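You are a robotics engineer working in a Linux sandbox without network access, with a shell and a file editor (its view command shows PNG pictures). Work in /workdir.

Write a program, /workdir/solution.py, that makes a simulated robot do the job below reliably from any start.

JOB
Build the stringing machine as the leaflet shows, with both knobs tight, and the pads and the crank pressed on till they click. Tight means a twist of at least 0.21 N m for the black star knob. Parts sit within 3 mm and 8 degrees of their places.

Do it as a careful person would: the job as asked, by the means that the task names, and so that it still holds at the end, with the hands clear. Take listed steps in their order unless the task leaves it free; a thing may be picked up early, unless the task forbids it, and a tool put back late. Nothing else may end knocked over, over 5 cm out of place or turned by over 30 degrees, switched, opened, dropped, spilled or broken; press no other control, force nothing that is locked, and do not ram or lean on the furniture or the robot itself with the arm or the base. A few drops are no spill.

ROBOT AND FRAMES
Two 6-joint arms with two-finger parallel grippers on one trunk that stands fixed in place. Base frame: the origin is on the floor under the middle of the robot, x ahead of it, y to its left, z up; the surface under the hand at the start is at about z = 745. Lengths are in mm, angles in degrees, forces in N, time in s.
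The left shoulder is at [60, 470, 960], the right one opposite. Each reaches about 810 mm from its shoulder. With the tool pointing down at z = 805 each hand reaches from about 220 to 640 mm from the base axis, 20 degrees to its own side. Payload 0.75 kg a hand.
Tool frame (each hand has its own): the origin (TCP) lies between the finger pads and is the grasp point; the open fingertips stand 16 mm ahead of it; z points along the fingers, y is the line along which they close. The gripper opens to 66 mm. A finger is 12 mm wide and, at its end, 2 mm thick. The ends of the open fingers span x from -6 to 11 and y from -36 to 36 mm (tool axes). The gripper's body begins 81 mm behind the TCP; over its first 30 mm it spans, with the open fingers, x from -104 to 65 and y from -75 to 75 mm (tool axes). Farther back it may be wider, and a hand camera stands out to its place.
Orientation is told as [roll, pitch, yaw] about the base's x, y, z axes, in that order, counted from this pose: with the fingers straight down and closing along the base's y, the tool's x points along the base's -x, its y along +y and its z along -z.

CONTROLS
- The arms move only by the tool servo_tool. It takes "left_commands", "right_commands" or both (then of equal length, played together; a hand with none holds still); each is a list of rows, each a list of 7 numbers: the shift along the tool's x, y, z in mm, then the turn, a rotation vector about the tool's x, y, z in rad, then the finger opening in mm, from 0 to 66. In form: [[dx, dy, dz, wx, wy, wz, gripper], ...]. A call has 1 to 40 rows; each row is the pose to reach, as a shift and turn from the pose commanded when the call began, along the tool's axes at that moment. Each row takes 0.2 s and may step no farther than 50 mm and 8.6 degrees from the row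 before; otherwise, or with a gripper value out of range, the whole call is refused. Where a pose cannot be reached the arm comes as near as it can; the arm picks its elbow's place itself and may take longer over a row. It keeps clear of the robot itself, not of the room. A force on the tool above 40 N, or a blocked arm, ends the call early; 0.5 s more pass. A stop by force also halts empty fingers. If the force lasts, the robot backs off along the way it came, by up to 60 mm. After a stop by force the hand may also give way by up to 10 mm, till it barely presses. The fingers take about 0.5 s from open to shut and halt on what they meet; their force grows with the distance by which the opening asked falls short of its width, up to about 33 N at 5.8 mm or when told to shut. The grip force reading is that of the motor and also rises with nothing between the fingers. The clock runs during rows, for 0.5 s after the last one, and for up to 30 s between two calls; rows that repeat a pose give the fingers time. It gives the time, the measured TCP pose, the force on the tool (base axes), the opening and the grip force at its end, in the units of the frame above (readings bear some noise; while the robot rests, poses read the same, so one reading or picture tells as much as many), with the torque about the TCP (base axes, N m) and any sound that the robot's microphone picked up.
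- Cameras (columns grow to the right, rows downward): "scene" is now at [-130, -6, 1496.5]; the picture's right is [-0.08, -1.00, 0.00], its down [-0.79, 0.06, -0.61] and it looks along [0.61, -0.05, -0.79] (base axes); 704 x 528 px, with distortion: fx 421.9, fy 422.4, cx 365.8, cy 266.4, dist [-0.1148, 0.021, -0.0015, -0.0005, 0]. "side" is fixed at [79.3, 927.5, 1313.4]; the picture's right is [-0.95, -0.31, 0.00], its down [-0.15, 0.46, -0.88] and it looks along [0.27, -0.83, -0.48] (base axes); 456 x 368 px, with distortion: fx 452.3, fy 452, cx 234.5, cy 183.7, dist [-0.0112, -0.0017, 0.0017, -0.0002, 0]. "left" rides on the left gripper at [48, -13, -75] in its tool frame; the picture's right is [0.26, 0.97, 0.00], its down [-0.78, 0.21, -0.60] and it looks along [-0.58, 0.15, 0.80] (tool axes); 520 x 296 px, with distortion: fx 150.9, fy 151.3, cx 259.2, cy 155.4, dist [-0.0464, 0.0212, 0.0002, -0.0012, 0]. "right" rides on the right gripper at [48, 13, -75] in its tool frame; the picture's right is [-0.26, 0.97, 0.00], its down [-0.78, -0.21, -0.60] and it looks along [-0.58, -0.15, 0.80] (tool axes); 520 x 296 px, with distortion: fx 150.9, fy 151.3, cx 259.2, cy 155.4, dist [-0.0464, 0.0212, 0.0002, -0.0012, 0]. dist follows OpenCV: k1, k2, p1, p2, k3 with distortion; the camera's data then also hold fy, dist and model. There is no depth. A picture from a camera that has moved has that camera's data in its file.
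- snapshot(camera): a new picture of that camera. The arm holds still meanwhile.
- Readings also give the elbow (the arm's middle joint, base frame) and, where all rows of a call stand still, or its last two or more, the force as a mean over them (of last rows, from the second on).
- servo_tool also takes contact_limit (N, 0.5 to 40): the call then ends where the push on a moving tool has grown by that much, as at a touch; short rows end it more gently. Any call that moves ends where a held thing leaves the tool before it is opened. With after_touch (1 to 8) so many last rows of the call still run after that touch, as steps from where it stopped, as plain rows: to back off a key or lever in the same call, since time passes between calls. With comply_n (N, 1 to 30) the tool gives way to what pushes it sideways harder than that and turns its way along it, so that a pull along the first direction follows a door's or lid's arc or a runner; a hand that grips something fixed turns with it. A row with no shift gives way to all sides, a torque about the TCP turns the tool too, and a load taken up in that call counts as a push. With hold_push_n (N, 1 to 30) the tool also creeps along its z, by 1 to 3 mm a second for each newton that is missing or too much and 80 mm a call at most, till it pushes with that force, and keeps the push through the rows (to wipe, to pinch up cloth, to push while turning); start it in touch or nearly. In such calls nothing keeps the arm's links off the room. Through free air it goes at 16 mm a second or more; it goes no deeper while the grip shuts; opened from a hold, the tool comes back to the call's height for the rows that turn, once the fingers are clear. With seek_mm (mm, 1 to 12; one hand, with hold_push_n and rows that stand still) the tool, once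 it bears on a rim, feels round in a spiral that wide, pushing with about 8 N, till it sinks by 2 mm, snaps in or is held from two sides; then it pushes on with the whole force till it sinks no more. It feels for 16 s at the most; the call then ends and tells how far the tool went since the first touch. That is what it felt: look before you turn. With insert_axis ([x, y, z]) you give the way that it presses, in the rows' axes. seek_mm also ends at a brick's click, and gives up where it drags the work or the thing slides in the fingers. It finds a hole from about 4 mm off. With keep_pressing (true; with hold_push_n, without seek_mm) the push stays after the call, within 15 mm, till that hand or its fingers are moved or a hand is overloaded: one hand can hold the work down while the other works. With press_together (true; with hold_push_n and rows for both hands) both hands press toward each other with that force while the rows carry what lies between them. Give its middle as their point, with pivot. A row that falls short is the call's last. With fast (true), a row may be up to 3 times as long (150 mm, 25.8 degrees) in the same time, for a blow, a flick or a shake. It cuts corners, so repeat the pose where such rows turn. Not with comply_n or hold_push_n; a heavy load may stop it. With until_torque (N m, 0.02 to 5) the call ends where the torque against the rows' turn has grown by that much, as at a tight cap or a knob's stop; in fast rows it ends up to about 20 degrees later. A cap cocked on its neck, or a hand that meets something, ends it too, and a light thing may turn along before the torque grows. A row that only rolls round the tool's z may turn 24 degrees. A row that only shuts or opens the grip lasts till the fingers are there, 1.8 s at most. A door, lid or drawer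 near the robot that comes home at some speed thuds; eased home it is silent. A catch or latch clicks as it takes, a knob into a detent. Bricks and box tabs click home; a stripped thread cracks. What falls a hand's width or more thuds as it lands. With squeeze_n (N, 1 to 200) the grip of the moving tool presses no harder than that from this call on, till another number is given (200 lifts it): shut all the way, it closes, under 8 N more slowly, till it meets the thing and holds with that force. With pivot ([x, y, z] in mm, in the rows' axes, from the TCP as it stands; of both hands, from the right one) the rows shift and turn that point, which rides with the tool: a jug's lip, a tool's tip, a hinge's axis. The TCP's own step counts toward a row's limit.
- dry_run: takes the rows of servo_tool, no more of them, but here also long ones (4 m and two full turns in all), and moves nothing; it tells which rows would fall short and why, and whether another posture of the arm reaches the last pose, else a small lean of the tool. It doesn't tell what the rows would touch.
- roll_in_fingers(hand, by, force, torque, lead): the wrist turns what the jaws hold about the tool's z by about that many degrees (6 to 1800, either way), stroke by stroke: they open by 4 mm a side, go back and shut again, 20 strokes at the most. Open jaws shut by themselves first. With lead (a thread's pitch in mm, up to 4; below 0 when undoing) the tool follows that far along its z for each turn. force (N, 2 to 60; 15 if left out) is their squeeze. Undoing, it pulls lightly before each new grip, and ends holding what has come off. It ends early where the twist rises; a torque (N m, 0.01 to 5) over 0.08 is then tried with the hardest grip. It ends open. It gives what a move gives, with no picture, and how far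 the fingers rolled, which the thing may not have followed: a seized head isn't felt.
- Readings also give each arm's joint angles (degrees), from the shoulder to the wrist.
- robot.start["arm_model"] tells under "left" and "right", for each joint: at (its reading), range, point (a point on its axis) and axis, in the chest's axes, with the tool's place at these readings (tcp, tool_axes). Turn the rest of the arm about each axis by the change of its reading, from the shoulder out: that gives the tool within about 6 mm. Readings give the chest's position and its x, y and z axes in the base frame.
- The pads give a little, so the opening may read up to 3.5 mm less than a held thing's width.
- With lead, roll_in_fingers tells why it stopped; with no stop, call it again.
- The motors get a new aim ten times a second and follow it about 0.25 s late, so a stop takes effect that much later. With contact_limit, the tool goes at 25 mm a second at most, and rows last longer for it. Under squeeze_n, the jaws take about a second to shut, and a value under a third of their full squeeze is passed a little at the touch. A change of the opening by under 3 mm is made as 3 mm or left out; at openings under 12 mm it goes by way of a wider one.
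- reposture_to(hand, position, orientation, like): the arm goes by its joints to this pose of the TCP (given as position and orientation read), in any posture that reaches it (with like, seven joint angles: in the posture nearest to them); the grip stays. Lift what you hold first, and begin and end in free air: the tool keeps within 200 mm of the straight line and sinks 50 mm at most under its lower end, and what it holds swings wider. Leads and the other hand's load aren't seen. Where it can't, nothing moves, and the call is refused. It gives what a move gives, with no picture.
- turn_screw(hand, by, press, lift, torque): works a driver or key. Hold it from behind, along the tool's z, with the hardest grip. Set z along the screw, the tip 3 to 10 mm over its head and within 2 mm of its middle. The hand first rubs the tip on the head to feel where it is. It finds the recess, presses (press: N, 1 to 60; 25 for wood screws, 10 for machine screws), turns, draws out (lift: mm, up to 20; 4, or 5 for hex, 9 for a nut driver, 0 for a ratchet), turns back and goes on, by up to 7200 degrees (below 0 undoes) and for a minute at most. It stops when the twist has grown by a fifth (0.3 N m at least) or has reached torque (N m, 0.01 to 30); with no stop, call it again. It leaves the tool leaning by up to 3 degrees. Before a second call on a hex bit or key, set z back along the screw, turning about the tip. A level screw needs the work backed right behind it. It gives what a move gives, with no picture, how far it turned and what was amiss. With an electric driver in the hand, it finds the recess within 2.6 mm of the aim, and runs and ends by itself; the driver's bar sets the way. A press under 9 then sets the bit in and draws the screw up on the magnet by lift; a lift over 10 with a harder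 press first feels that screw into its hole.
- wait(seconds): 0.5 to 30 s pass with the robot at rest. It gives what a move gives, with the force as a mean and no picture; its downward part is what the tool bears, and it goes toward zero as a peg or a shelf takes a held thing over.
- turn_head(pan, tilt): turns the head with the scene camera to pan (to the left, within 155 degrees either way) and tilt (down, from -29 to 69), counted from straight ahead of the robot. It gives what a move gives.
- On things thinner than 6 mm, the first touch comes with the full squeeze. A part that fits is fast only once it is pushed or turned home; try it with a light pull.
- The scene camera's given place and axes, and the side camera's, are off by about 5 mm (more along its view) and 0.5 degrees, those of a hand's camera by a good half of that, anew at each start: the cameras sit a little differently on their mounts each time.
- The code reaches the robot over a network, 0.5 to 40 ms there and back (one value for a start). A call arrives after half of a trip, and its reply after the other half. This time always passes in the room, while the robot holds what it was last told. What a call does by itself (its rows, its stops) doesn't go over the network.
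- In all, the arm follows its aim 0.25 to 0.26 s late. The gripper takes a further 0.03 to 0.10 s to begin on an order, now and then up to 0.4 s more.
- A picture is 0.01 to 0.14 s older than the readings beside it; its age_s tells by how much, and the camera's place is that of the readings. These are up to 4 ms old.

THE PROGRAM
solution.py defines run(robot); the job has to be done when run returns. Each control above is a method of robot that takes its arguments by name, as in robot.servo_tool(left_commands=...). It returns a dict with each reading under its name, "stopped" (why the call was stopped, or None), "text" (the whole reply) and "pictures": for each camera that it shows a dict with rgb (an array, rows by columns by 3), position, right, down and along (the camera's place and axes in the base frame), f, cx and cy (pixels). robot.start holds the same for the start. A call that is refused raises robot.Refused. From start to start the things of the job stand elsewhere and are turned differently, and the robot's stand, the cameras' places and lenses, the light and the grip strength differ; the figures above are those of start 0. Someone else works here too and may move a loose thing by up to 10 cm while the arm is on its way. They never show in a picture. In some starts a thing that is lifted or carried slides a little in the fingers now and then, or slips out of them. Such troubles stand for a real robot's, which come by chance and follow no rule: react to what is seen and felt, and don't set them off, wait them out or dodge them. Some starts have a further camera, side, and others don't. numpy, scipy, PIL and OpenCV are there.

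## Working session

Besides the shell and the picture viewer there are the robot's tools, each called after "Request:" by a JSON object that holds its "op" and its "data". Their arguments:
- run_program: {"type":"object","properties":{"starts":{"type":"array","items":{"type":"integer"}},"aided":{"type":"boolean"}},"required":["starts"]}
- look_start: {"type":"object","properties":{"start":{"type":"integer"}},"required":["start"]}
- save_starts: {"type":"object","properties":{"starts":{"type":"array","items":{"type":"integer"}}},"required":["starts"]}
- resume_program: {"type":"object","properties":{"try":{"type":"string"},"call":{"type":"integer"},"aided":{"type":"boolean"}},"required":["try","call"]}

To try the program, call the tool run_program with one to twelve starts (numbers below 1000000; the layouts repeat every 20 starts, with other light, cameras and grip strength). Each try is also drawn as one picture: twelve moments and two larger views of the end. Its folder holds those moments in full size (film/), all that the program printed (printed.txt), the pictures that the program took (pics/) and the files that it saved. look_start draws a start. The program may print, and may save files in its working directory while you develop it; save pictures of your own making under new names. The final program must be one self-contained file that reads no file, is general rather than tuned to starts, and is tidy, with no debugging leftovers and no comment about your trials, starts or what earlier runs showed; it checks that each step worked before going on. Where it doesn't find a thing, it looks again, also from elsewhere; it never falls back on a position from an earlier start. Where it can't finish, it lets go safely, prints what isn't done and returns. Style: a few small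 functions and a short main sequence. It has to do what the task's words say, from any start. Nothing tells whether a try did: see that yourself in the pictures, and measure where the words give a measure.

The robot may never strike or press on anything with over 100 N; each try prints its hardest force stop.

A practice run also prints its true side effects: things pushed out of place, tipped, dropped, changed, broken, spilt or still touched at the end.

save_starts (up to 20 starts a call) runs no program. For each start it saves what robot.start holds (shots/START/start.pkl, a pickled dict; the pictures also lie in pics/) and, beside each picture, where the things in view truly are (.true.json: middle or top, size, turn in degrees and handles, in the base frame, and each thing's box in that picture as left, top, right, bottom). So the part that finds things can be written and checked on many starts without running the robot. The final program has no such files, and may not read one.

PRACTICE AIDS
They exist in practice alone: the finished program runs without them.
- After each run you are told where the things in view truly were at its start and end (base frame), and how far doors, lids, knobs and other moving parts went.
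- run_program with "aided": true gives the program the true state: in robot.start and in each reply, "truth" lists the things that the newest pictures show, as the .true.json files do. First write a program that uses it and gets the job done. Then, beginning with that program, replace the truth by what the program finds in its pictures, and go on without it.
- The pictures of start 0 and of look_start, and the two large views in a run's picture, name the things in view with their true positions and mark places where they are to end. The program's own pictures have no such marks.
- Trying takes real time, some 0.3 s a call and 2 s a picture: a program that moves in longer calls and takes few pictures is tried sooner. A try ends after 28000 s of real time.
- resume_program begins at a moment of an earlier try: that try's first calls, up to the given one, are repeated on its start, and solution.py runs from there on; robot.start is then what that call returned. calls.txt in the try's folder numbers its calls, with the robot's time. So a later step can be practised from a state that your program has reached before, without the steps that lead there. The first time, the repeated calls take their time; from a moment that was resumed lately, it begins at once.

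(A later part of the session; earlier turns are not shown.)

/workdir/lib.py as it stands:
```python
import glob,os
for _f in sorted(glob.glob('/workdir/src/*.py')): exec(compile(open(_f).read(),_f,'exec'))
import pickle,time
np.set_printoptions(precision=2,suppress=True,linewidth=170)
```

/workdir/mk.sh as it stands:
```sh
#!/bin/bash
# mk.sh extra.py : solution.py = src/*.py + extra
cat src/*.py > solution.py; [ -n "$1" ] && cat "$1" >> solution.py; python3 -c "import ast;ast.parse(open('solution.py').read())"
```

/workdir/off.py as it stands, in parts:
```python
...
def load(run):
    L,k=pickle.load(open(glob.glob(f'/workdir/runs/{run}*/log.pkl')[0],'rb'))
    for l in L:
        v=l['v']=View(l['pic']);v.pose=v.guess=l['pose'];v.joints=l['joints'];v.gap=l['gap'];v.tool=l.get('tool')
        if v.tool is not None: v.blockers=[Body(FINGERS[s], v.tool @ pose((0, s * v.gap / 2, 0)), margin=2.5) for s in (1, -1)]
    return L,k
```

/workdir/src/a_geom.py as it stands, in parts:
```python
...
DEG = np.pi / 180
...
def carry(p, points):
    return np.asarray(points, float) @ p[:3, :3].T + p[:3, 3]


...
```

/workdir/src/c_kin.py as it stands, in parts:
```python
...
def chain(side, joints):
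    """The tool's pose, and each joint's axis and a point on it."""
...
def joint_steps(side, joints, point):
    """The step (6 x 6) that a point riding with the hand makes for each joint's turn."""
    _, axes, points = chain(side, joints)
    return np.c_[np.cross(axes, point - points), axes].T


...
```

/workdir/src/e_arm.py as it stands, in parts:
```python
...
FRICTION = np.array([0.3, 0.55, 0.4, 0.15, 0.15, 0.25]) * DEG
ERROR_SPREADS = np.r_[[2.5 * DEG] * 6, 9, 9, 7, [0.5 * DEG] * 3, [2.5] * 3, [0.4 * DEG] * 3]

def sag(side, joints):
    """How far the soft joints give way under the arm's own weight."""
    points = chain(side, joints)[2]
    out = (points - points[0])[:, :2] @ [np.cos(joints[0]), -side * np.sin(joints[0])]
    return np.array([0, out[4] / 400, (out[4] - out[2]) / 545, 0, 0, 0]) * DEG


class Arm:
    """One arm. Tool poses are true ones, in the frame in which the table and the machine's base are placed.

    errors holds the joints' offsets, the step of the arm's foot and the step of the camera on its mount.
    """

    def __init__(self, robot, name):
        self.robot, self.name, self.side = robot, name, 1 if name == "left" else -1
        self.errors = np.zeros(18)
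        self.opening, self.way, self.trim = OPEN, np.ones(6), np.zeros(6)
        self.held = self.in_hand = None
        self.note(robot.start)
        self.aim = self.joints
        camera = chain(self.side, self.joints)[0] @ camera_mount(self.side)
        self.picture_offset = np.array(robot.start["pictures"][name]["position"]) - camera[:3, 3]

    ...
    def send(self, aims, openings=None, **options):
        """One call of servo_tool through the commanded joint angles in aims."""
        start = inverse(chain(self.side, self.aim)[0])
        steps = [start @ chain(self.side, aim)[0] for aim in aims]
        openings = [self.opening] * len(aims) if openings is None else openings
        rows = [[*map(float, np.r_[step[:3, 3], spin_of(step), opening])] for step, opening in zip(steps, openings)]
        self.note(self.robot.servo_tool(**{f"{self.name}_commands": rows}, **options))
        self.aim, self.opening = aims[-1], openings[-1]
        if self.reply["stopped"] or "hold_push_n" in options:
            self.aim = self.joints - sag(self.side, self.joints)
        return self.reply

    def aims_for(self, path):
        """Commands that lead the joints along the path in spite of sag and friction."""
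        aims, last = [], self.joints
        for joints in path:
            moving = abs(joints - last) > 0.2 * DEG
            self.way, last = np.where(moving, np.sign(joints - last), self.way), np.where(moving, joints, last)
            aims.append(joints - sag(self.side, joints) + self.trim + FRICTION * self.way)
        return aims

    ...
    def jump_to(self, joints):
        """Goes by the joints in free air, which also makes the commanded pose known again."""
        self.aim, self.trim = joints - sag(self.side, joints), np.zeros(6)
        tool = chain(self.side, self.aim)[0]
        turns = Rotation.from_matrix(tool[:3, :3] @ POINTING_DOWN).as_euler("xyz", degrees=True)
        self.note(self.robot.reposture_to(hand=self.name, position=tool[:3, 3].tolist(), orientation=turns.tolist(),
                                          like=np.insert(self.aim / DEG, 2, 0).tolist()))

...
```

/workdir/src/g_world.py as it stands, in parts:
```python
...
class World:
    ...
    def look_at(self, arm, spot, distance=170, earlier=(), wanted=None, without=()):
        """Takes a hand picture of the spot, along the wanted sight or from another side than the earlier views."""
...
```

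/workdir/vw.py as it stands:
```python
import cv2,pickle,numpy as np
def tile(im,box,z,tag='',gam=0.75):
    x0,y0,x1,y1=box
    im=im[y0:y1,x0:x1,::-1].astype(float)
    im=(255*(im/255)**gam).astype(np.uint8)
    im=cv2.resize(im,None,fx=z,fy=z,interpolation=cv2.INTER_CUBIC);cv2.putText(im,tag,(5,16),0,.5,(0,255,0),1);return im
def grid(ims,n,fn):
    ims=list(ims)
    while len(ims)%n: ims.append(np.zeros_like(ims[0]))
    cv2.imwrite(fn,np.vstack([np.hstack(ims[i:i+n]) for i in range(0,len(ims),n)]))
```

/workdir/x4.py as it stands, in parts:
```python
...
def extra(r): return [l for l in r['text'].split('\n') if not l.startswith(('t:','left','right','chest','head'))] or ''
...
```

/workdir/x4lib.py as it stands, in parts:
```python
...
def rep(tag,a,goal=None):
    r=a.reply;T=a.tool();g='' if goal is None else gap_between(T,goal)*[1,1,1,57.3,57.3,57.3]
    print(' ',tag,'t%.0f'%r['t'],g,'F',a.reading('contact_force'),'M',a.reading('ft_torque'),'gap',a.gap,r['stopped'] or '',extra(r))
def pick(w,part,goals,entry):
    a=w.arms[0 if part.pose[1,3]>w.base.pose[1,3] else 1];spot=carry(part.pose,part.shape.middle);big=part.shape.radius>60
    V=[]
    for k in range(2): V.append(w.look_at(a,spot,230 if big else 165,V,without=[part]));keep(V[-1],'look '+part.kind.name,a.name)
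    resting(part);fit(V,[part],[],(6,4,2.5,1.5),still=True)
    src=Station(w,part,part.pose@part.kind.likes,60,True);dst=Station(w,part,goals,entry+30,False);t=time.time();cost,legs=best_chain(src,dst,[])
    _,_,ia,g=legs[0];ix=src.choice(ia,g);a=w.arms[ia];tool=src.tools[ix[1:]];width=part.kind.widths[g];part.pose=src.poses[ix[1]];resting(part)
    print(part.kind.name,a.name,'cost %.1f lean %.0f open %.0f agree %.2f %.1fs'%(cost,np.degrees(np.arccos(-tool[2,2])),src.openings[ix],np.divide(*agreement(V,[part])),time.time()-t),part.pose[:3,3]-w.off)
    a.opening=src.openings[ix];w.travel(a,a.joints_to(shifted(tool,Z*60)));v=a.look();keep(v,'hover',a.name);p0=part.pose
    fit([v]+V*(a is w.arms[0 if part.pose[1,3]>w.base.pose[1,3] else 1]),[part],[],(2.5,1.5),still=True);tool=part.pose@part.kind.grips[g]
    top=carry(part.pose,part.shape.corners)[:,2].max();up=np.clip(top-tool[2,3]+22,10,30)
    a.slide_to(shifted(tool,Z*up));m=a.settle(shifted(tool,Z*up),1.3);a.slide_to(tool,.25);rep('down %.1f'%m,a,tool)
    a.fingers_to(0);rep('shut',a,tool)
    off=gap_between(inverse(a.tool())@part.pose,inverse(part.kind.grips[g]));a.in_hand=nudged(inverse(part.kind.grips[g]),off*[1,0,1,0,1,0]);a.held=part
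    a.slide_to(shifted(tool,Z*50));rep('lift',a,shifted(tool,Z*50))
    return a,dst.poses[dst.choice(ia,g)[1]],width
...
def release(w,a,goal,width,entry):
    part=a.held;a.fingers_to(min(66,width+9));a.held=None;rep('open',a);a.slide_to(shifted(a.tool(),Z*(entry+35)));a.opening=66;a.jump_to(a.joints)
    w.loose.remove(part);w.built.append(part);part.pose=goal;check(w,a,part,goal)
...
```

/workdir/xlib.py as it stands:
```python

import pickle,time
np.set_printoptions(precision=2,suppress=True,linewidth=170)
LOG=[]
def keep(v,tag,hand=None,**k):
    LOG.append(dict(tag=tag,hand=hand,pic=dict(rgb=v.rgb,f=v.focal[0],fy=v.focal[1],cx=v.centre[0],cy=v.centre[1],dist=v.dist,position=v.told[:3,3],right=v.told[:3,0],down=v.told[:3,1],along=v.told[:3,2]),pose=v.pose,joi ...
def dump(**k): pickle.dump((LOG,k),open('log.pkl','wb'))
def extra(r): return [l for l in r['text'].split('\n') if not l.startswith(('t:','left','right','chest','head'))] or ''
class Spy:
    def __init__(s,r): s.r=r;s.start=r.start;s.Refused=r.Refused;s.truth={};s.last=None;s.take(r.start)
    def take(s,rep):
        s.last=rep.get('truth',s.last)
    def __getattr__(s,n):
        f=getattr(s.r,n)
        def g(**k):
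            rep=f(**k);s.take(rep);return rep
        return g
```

Request:
{"op": "run_program", "data": {"starts": [0], "aided": true}}

```text
start 0: the program crashed; ended at 369 s after 166 calls; force stops 0; side effects: none; picture: runs/009_start0/film.png
truly, at the start (base frame, mm): white bearing ring middle [398.0, 371.0, 760.0], turned -71.0 degrees; turntable bar middle [269.0, -31.0, 786.0], turned 95.0 degrees; yellow lock pin middle [268.0, 383.0, 775.0], turned 95.0 degrees; black tower middle [405.0, 284.0, 776.0], turned 18.0 degrees; support fork middle [558.0, 400.0, 765.0], turned 74.0 degrees; black tower middle [396.0, -413.0, 776.0], turned 90.0 degrees; support fork middle [564.0, -386.0, 765.0], turned -140.0 degrees; toothed wheel middle [276.0, -266.0, 759.0], turned 161.0 degrees; green string drum middle [386.0, -274.0, 771.0], turned 90.0 degrees; black star knob middle [230.0, 297.0, 759.0], turned 100.0 degrees; red side pad middle [303.0, 334.0, 764.0], turned 141.0 degrees; red side pad middle [357.0, 455.0, 764.0], turned 106.0 degrees; black star knob middle [391.0, -345.0, 765.0], turned 90.0 degrees; red side pad middle [383.0, -464.0, 755.0], turned -12.0 degrees; red side pad middle [264.0, -373.0, 764.0], turned -9.0 degrees; winding crank middle [324.0, -379.0, 774.0], turned -90.0 degrees
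truly, at the end (base frame, mm): white bearing ring middle [436.0, 74.0, 785.0], turned -108.0 degrees; turntable bar middle [436.0, 74.0, 832.0], turned 90.0 degrees; yellow lock pin middle [436.0, 15.0, 804.0], turned -145.0 degrees; black tower middle [405.0, 284.0, 776.0], turned 18.0 degrees; support fork middle [558.0, 400.0, 765.0], turned 74.0 degrees; black tower middle [396.0, -413.0, 776.0], turned 90.0 degrees; support fork middle [564.0, -386.0, 765.0], turned -140.0 degrees; toothed wheel middle [276.0, -266.0, 759.0], turned 161.0 degrees; green string drum middle [386.0, -274.0, 771.0], turned 90.0 degrees; black star knob middle [230.0, 297.0, 759.0], turned 100.0 degrees; red side pad middle [303.0, 334.0, 764.0], turned 141.0 degrees; red side pad middle [357.0, 455.0, 764.0], turned 106.0 degrees; black star knob middle [391.0, -345.0, 765.0], turned 90.0 degrees; red side pad middle [383.0, -464.0, 755.0], turned -12.0 degrees; red side pad middle [264.0, -373.0, 764.0], turned -9.0 degrees; winding crank middle [324.0, -379.0, 774.0], turned -90.0 degrees
 left tool went since the first touch: [-2.4, 2.1, -24.1]', 'stopped in row 3 (left hand): it sank and bears again, or is held from two sides; the commanded pose is now the measured one']
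  open t301  F [-2.7, 2.8, 0.5] M [-0.02, -0.13, 0.05] gap 56.6  
  ended [ 1.01 -0.36 -0.04 -0.24 -0.89  0.39] agree 0.76 [('le bar', [436.0, 74.0, 832.0], 0)]
pin left cost 2.5 lean 10 open 38 agree 0.65 0.1s [272.58 383.32 753.67]
  down 1.2 t333 [ 1.01  0.91 -0.5  -0.07 -0.22  0.06] F [1.4, -1.7, 4.1] M [0.1, 0.09, 0.03] gap 37.8  
  shut t334 [ 0.71  0.99 -0.6  -0.04 -0.13  0.06] F [1.3, 0.1, 2.2] M [-0.05, -0.09, -0.02] gap 18.2  
  lift t337 [-0.04  0.07  0.59 -0.04 -0.27 -0.16] F [-1.1, 0.9, -6.3] M [-0.12, -0.09, -0.02] gap 18.2  
  in hand moved [0.36 0.23 0.16 0.14 1.44 0.02] agree 0.55 view [ 1.33  0.08  0.23 -0.08  0.08  0.03]
  settled 0.5 t361 [-0.31 -0.07 27.51  0.16  0.18  0.03] F [0.3, 0.2, 3.4] M [0.04, -0.04, 0.07] gap 18.2  
  probe t363 [-0.23 -0.07 11.78  0.1   0.03 -0.02] F [4.3, -4.2, 2.9] M [0.17, 0.03, 0.06] gap 18.2  
  seat t365 [-0.24  0.38 -0.23  0.26  0.25  0.02] F [-1.5, 3.0, 5.0] M [0.13, 0.11, 0.07] gap 18.2  
  open t366  F [0.4, -0.6, 6.2] M [0.17, 0.02, 0.12] gap 29.4  
Traceback (most recent call last):
  File "solution.py", line 1093, in run
    slip_on(w,'pin',B@flat(60,0,DECK+3.7),22)
    ~~~~~~~^^^^^^^^^^^^^^^^^^^^^^^^^^^^^^^^^^
  File "solution.py", line 1087, in slip_on
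    release(w,a,goal,width,entry);return part
    ~~~~~~~^^^^^^^^^^^^^^^^^^^^^^
  File "solution.py", line 1072, in release
    w.loose.remove(part);w.built.append(part);part.pose=goal;check(w,a,part,goal)
                                                             ~~~~~^^^^^^^^^^^^^^^
  File "solution.py", line 1076, in check
    V.append(w.look_at(a,carry(goal,part.shape.middle),230 if part.shape.radius>60 else 165,V,without=[part]));v=V[-1];v.sure=sureness(.7,.15);fit([v],w.things([part])[:3]+w.built[:-1],[part],(2.5,1.5));keep(v,'after '+part.kind.name,a.name)
             ~~~~~~~~~^^^^^^^^^^^^^^^^^^^^^^^^^^^^^^^^^^^^^^^^^^^^^^^^^^^^^^^^^^^^^^^^^^^^^^^^^^^^^^^^^^^^^^^
  File "solution.py", line 836, in look_at
    raise Setback(f"the {arm.name} hand can't look at {spot.round()}")
<run_path>.Setback: the left hand can't look at [436.   2. 803.]
```

```bash
cd /workdir; cut -c1-420 runs/009_start0/printed.txt | head -22; wc -l solution.py
```

```text
ring left cost 0.7 lean 0 open 66 agree 0.77 0.0s [402.7  371.12 754.35]
  down 1.1 t177 [-0.63 -0.32 -0.49 -0.16  0.05 -0.18] F [2.4, -1.2, 4.2] M [0.09, 0.1, 0.03] gap 65.9  
  shut t178 [-0.75 -0.32 -0.8  -0.06  0.03 -0.18] F [2.7, -1.4, 5.7] M [0.06, 0.18, 0.02] gap 52.8  
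  lift t180 [-1.94 -0.06 -0.86 -0.09  0.29 -0.02] F [-0.2, 0.0, -6.4] M [0.0, -0.16, -0.1] gap 52.8  
  in hand moved [-0.1   0.38  0.4   0.45 -0.4   0.01] agree 0.71 view [ 0.72 -0.45  0.87 -0.05 -0.1  -0.01]
  settled 0.8 t200 [-0.64 -0.32 41.55  0.29  0.05  0.07] F [0.8, -0.2, 3.8] M [0.14, 0.01, -0.09] gap 52.8  
  probe t202 [-0.54  0.38 26.53  0.3   0.   -0.31] F [2.5, -2.3, 3.2] M [0.18, 0.01, 0.09] gap 52.8  
  seat t204 [-0.38  0.53  1.4   0.34  0.1  -0.34] F [0.9, 0.6, 8.4] M [-0.07, 0.21, 0.03] gap 52.8  
  open t205  F [-1.6, 1.2, 6.4] M [-0.05, 0.1, 0.08] gap 62.7  
  ended [ 0.23 -0.15  0.37  0.19 -2.41  0.13] agree 0.84 [('g ring', [436.0, 75.0, 785.0], 0)]
bar left cost 2.0 lean 10 open 66 agree 0.78 0.0s [274.14 -32.5  744.83]
  down 0.7 t270 [-0.09  1.1  -1.22  0.35 -0.06  0.38] F [-1.5, 2.6, 2.7] M [0.15, 0.08, 0.07] gap 65.6  
  shut t272 [-0.48  1.1  -1.41  0.34 -0.07  0.08] F [-2.0, 4.7, 5.3] M [-0.04, -0.17, 0.21] gap 47.7  
  lift t273 [ -4.41   7.34 -19.75   2.25   1.02  -0.14] F [0.8, -0.7, -14.1] M [-0.08, -0.14, -0.11] gap 47.7  
  in hand moved [-0.08  0.42  0.17 -0.1  -1.93 -0.03] agree 0.68 view [ 0.28  0.01  0.11 -0.04 -0.02  0.1 ]
  settled 3.1 t289 [ 0.95 -1.68 33.93  0.01 -0.36 -0.2 ] F [1.9, -1.1, -2.8] M [0.17, 0.03, 0.08] gap 47.7  
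  probe t291 [ 1.79 -1.69 24.73 -0.18 -0.48 -0.21] F [3.9, -3.6, 8.2] M [0.43, 0.29, 0.05] gap 47.7  
  seek t300 [-0.62  0.56  0.61 -2.32 -2.18  0.44] F [-2.1, 0.8, 0.8] M [0.03, 0.12, 0.01] gap 47.7 stopped in row 3 (left hand): it sank and bears again, or is held from two sides; the commanded pose is now the measured one ['the left tool went since the first touch: [-2.4, 2.1, -24.1]', 'stopped in row 3 (left hand): it sank and bears again, or is held from two sides; the commanded pose is now the measured one']
  open t301  F [-2.7, 2.8, 0.5] M [-0.02, -0.13, 0.05] gap 56.6  
  ended [ 1.01 -0.36 -0.04 -0.24 -0.89  0.39] agree 0.76 [('le bar', [436.0, 74.0, 832.0], 0)]
pin left cost 2.5 lean 10 open 38 agree 0.65 0.1s [272.58 383.32 753.67]
  down 1.2 t333 [ 1.01  0.91 -0.5  -0.07 -0.22  0.06] F [1.4, -1.7, 4.1] M [0.1, 0.09, 0.03] gap 37.8  
1098 solution.py
```

```bash
cd /workdir; cat > t2.py <<'E'
from off import *
for run in ('006_start2','006_start23'):
  L=pickle.load(open(f'runs/{run}/log.pkl','rb'))
  for h,s in (('left',1),('right',-1)):
    A=[];y=[]
    for l in L:
        if l['h']!=h: continue
        q=l['q'];T=chain(s,q)[0];J=joint_steps(s,q,T[:3,3]);J[:3]/=1000;Ji=np.linalg.inv(J.T)[:3]
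        d=q-l['path'][-1];out=sag(s,q)
        A.append(np.c_[Ji*d,Ji[:,1]*out[1],Ji[:,2]*out[2]]);y.append(l['F'])
    A=np.vstack(A);y=np.concatenate(y);k=np.linalg.lstsq(A,y,rcond=None)[0];print(run,h,k,np.std(y-A@k),np.std(y))
E
python3 t2.py
```

```text
006_start2 left [  60.97  124.44  108.27 -151.48 -168.65   -9.93  -86.42 -112.8 ] 2.043217569868444 3.8212361861178796
006_start2 right [  40.67  111.27  120.96  -41.19 -186.98   10.34  -88.59 -136.01] 2.243795903662308 3.4554794580454176
006_start23 left [  69.85  106.52  106.24 -144.07 -202.04  -12.25 -100.09 -119.36] 2.1871819374843073 4.004500005302876
006_start23 right [  44.43  127.24  136.78  -15.04 -134.59   18.28 -109.31 -151.13] 1.7090244417816365 3.049528772556114
```

```bash
cd /workdir; python3 - <<'E'
s=open('src/e_arm.py').read()
a=s.index('def sag');b=s.index('class Arm')
s=s[:a]+'''def sag(side, joints, load=0.0):
    """How far the soft joints give way under the arm's own weight and a load in N."""
    tool, axes, points = chain(side, joints)
    out = (points - points[0])[:, :2] @ [np.cos(joints[0]), -side * np.sin(joints[0])]
    torques = (np.cross(tool[:3, 3] - points, -Z * load) * axes).sum(1) / 1000
    return np.array([0, out[4] / 400, (out[4] - out[2]) / 545, 0, 0, 0]) * DEG + torques / STIFFNESS


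'''+s[b:]
s=s.replace("ERROR_SPREADS =","STIFFNESS = np.array([60, 130, 130, 25, 40, 25])\nERROR_SPREADS =",1)
s=s.replace("self.held = self.in_hand = None","self.held, self.in_hand, self.load = None, None, 0.0")
s=s.replace("self.joints - sag(self.side, self.joints)","self.joints - sag(self.side, self.joints, self.load)").replace("joints - sag(self.side, joints) + self.trim","joints - sag(self.side, joints, self.load) + self.trim").replace("joints - sag(self.side, joints), np.zeros(6)","joints - sag(self.side, joints, self.load), np.zeros(6)")
s=s.replace('''        if self.reply["stopped"] or "hold_push_n" in options:
            self.aim = self.joints - sag(self.side, self.joints, self.load)''','''        if self.reply["stopped"] or "hold_push_n" in options:
            self.aim = self.joints''')
open('src/e_arm.py','w').write(s)
s=open('x4lib.py').read()
s=s.replace("V.append(w.look_at(a,carry(goal,part.shape.middle),","V.append(w.look_at(a,carry(goal,part.shape.middle*[1,1,1.5]),")
s=s.replace("a.held=part\n","a.held=part;a.load=6.5*(part.kind.name=='bar')\n").replace("a.held=None;","a.held=None;a.load=0;")
s=s.replace("r['stopped'] or '',extra(r))","extra(r))")
open('x4lib.py','w').write(s)
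E
tail -14 x4.py > x4run.py; sed -i '1,/^def run/{/^def run/!d}' x4run.py; cat xlib.py x4lib.py x4run.py > x4.py; ./mk.sh x4.py
```

```text
(no output)
```

Request:
{"op": "run_program", "data": {"starts": [0], "aided": true}}

```text
start 0: the program crashed; ended at 446 s after 193 calls; force stops 1, the hardest at 43 N; side effects: none; picture: runs/010_start0/film.png
truly, at the start (base frame, mm): white bearing ring middle [398.0, 371.0, 760.0], turned -71.0 degrees; turntable bar middle [269.0, -31.0, 786.0], turned 95.0 degrees; yellow lock pin middle [268.0, 383.0, 775.0], turned 95.0 degrees; black tower middle [405.0, 284.0, 776.0], turned 18.0 degrees; support fork middle [558.0, 400.0, 765.0], turned 74.0 degrees; black tower middle [396.0, -413.0, 776.0], turned 90.0 degrees; support fork middle [564.0, -386.0, 765.0], turned -140.0 degrees; toothed wheel middle [276.0, -266.0, 759.0], turned 161.0 degrees; green string drum middle [386.0, -274.0, 771.0], turned 90.0 degrees; black star knob middle [230.0, 297.0, 759.0], turned 100.0 degrees; red side pad middle [303.0, 334.0, 764.0], turned 141.0 degrees; red side pad middle [357.0, 455.0, 764.0], turned 106.0 degrees; black star knob middle [391.0, -345.0, 765.0], turned 90.0 degrees; red side pad middle [383.0, -464.0, 755.0], turned -12.0 degrees; red side pad middle [264.0, -373.0, 764.0], turned -9.0 degrees; winding crank middle [324.0, -379.0, 774.0], turned -90.0 degrees
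truly, at the end (base frame, mm): white bearing ring middle [339.0, 399.0, 760.0], turned -71.0 degrees; turntable bar middle [436.0, 77.0, 828.0], turned 91.0 degrees; yellow lock pin middle [437.0, 16.0, 804.0], turned -133.0 degrees; black tower middle [598.0, 222.0, 765.0], turned 34.0 degrees; support fork middle [558.0, 400.0, 765.0], turned 74.0 degrees; black tower middle [396.0, -413.0, 776.0], turned 90.0 degrees; support fork middle [564.0, -386.0, 765.0], turned -140.0 degrees; toothed wheel middle [276.0, -266.0, 759.0], turned 161.0 degrees; green string drum middle [386.0, -274.0, 771.0], turned 90.0 degrees; black star knob middle [230.0, 297.0, 759.0], turned 100.0 degrees; red side pad middle [303.0, 334.0, 764.0], turned 141.0 degrees; red side pad middle [357.0, 455.0, 764.0], turned 106.0 degrees; black star knob middle [391.0, -345.0, 765.0], turned 90.0 degrees; red side pad middle [383.0, -464.0, 755.0], turned -12.0 degrees; red side pad middle [264.0, -373.0, 764.0], turned -9.0 degrees; winding crank middle [324.0, -379.0, 774.0], turned -90.0 degrees
3)]
tower left cost 0.4 lean 0 open 58 agree 0.74 0.0s [409.81 283.53 754.  ]
  down 0.5 t415 [ 0.02 -1.21  0.13 -0.34 -0.24 -0.06] F [2.0, -0.1, 3.9] M [0.11, 0.12, -0.05] gap 57.9 ['stops so far: 1, the hardest at 43 N']
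  shut t416 [-0.93 -0.67 -0.29 -0.11  0.03 -0.06] F [2.3, -1.1, 5.4] M [0.05, 0.14, 0.02] gap 39.0 ['stops so far: 1, the hardest at 43 N']
  lift t418 [-3.12 -0.32 -2.59  0.05  0.52 -0.11] F [-0.8, 0.5, -7.3] M [0.0, -0.15, 0.02] gap 39.0 ['stops so far: 1, the hardest at 43 N']
  in hand moved [ 1.01  0.41  0.6   0.1  -0.01 -0.45] agree 0.72 view [ 0.84 -0.58 -0.14 -0.05 -0.08 -0.13]
  settled 0.3 t435 [ 0.28 -0.14 74.18 -0.1  -0.11  0.01] F [2.7, -0.8, 3.5] M [0.17, 0.09, -0.11] gap 39.0 ['stops so far: 1, the hardest at 43 N']
  probe t437 [-0.6   0.21 58.44 -0.05 -0.03  0.25] F [2.2, -1.3, 2.6] M [0.12, 0.07, -0.08] gap 39.0 ['stops so far: 1, the hardest at 43 N']
  seat t440 [12.93  2.96  8.28 -1.23 -2.12  1.24] F [10.3, -3.1, 10.0] M [0.02, 0.41, 0.08] gap 39.0 ['stops so far: 1, the hardest at 43 N']
  open t442  F [1.0, -0.6, 2.8] M [-0.13, -0.07, 0.03] gap 49.0 ['stops so far: 1, the hardest at 43 N']
Traceback (most recent call last):
  File "solution.py", line 1096, in run
    for x in (-150,150): slip_on(w,'tower',B@flat(x,0,DECK+26),68)
                         ~~~~~~~^^^^^^^^^^^^^^^^^^^^^^^^^^^^^^^^^^
  File "solution.py", line 1089, in slip_on
    release(w,a,goal,width,entry);return part
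    ~~~~~~~^^^^^^^^^^^^^^^^^^^^^^
  File "solution.py", line 1074, in release
    w.loose.remove(part);w.built.append(part);part.pose=goal;check(w,a,part,goal)
                                                             ~~~~~^^^^^^^^^^^^^^^
  File "solution.py", line 1078, in check
    V.append(w.look_at(a,carry(goal,part.shape.middle*[1,1,1.5]),230 if part.shape.radius>60 else 165,V,without=[part]));v=V[-1];v.sure=sureness(.7,.15);fit([v],w.things([part])[:3]+w.built[:-1],[part],(2.5,1.5));keep(v,'after '+part.kind.name,a.name)
             ~~~~~~~~~^^^^^^^^^^^^^^^^^^^^^^^^^^^^^^^^^^^^^^^^^^^^^^^^^^^^^^^^^^^^^^^^^^^^^^^^^^^^^^^^^^^^^^^^^^^^^^^^^
  File "solution.py", line 838, in look_at
    raise Setback(f"the {arm.name} hand can't look at {spot.round()}")
<run_path>.Setback: the left hand can't look at [436. 212. 838.]
```

```bash
cd /workdir; cut -c1-300 runs/010_start0/printed.txt | grep -v "shut\|open t\|down" | sed 's/M \[[^]]*\]//' | sed -n '7,50p'
```

```text
  seat t219 [-0.41 -3.49 38.34 -0.48 -0.27  1.17] F [-2.2, 1.5, -0.2]  gap 0.0 ['stops so far: 1, the hardest at 43 N', 'stopped in row 9 (left hand): the force on the tool passed its limit at 43 N (the readings are from after the stop); the commanded pose is now the measured on
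  ended [-0.19  0.47 -2.58 -0.34 -0.2   0.05] agree 0.10 [('g ring', [339.0, 399.0, 760.0], 0)]
bar left cost 0.9 lean 10 open 66 agree 0.77 0.0s [274.59 -32.06 744.99]
  lift t283 [ 1.62 -2.75  1.13 -0.42 -0.5  -0.4 ] F [4.0, -5.4, -13.6]  gap 47.7 ['stops so far: 1, the hardest at 43 N']
  in hand moved [ 0.38  0.55  0.06 -0.02 -0.47 -0.06] agree 0.76 view [ 0.49 -0.01  0.09 -0.03 -0.03  0.09]
  settled 1.0 t298 [-0.26  0.79 29.15 -0.01  0.13 -0.08] F [4.5, -4.8, -4.0]  gap 47.7 ['stops so far: 1, the hardest at 43 N']
  probe t300 [ 0.35  0.4  20.5  -0.5   0.02 -0.07] F [-0.6, 0.8, -3.2]  gap 47.7 ['stops so far: 1, the hardest at 43 N']
  seek t309 [ 0.85  0.69 -3.25 -0.44  0.35 -0.08] F [-0.5, 0.1, 1.5]  gap 47.7 ['the left tool went since the first touch: [0.0, 0.2, -2.3]', 'stops so far: 1, the hardest at 43 N', 'stopped in row 3 (left hand): it sank and bears again, or is held from two sides; the commanded
  ended [ 0.71 -0.47 -2.24 -2.91 -0.34  0.12] agree 0.75 [('le bar', [437.0, 76.0, 828.0], 3)]
pin left cost 2.5 lean 10 open 38 agree 0.65 0.1s [273.02 383.01 753.78]
  lift t347 [-0.44  0.84  0.36 -0.38  0.1  -0.03] F [-1.7, 0.2, -7.2]  gap 18.2 ['stops so far: 1, the hardest at 43 N']
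  in hand moved [0.2  0.24 0.14 0.15 0.85 0.02] agree 0.53 view [ 1.38 -0.18  0.7  -0.11  0.05  0.03]
  settled 0.5 t372 [-0.06 -0.4  28.47  0.2  -0.14 -0.09] F [-3.9, 6.1, 1.5]  gap 18.2 ['stops so far: 1, the hardest at 43 N']
  probe t374 [ 0.58 -0.64 20.42 -0.12 -0.13 -0.22] F [7.0, -6.6, 10.9]  gap 18.2 ['stops so far: 1, the hardest at 43 N']
  seek t378 [ 0.31  0.52 -0.36 -0.5  -0.17 -0.12] F [-1.4, 2.2, 1.9]  gap 18.2 ['the left tool went since the first touch: [-0.3, 1.1, -20.4]', 'stops so far: 1, the hardest at 43 N', 'stopped in row 3 (left hand): it sank and bears again, or is held from two sides; the comman
  ended [-0.11  0.49 -0.64 -1.38 -0.51 -0.24] agree 0.68 [('ck pin', [436.0, 16.0, 804.0], 3)]
tower left cost 0.4 lean 0 open 58 agree 0.74 0.0s [409.81 283.53 754.  ]
  lift t418 [-3.12 -0.32 -2.59  0.05  0.52 -0.11] F [-0.8, 0.5, -7.3]  gap 39.0 ['stops so far: 1, the hardest at 43 N']
  in hand moved [ 1.01  0.41  0.6   0.1  -0.01 -0.45] agree 0.72 view [ 0.84 -0.58 -0.14 -0.05 -0.08 -0.13]
  settled 0.3 t435 [ 0.28 -0.14 74.18 -0.1  -0.11  0.01] F [2.7, -0.8, 3.5]  gap 39.0 ['stops so far: 1, the hardest at 43 N']
  probe t437 [-0.6   0.21 58.44 -0.05 -0.03  0.25] F [2.2, -1.3, 2.6]  gap 39.0 ['stops so far: 1, the hardest at 43 N']
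  seat t440 [12.93  2.96  8.28 -1.23 -2.12  1.24] F [10.3, -3.1, 10.0]  gap 39.0 ['stops so far: 1, the hardest at 43 N']
Traceback (most recent call last):
  File "solution.py", line 1096, in run
    for x in (-150,150): slip_on(w,'tower',B@flat(x,0,DECK+26),68)
                         ~~~~~~~^^^^^^^^^^^^^^^^^^^^^^^^^^^^^^^^^^
  File "solution.py", line 1089, in slip_on
    release(w,a,goal,width,entry);return part
    ~~~~~~~^^^^^^^^^^^^^^^^^^^^^^
  File "solution.py", line 1074, in release
    w.loose.remove(part);w.built.append(part);part.pose=goal;check(w,a,part,goal)
                                                             ~~~~~^^^^^^^^^^^^^^^
  File "solution.py", line 1078, in check
    V.append(w.look_at(a,carry(goal,part.shape.middle*[1,1,1.5]),230 if part.shape.radius>60 else 165,V,without=[part]));v=V[-1];v.sure=sureness(.7,.15);fit([v],w.things([part])[:3]+w.built[:-1],[part],(2.5,1.5));keep(v,'after '+part.kind.name,a.name)
             ~~~~~~~~~^^^^^^^^^^^^^^^^^^^^^^^^^^^^^^^^^^^^^^^^^^^^^^^^^^^^^^^^^^^^^^^^^^^^^^^^^^^^^^^^^^^^^^^^^^^^^^^^^
  File "solution.py", line 838, in look_at
    raise Setback(f"the {arm.name} hand can't look at {spot.round()}")
<run_path>.Setback: the left hand can't look at [436. 212. 838.]
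```

```bash
cd /workdir && ls && wc -l src/*.py *.py
```

```text
ba.py
ba2.py
dev.py
geo.py
init.pkl
lib.py
mk.sh
off.py
pics
runs
s1.pkl
s2.pkl
s3.pkl
shots
shp0.py
solution.py
src
start0
t1.py
t2.py
t3.py
v
vw.py
x1.py
x2.py
x3.py
x4.py
x4lib.py
x4run.py
xlib.py
   177 src/a_geom.py
   183 src/b_view.py
    53 src/c_kin.py
    61 src/d_shapes.py
   150 src/e_arm.py
   127 src/f_base.py
   125 src/g_world.py
    51 src/h_kinds.py
    73 src/i_plan.py
    41 ba.py
    99 ba2.py
    26 dev.py
    13 geo.py
     4 lib.py
    27 off.py
    69 shp0.py
  1100 solution.py
    14 t1.py
    11 t2.py
    10 t3.py
    10 vw.py
    26 x1.py
    48 x2.py
    40 x3.py
   100 x4.py
    72 x4lib.py
    11 x4run.py
    17 xlib.py
  2738 total
```

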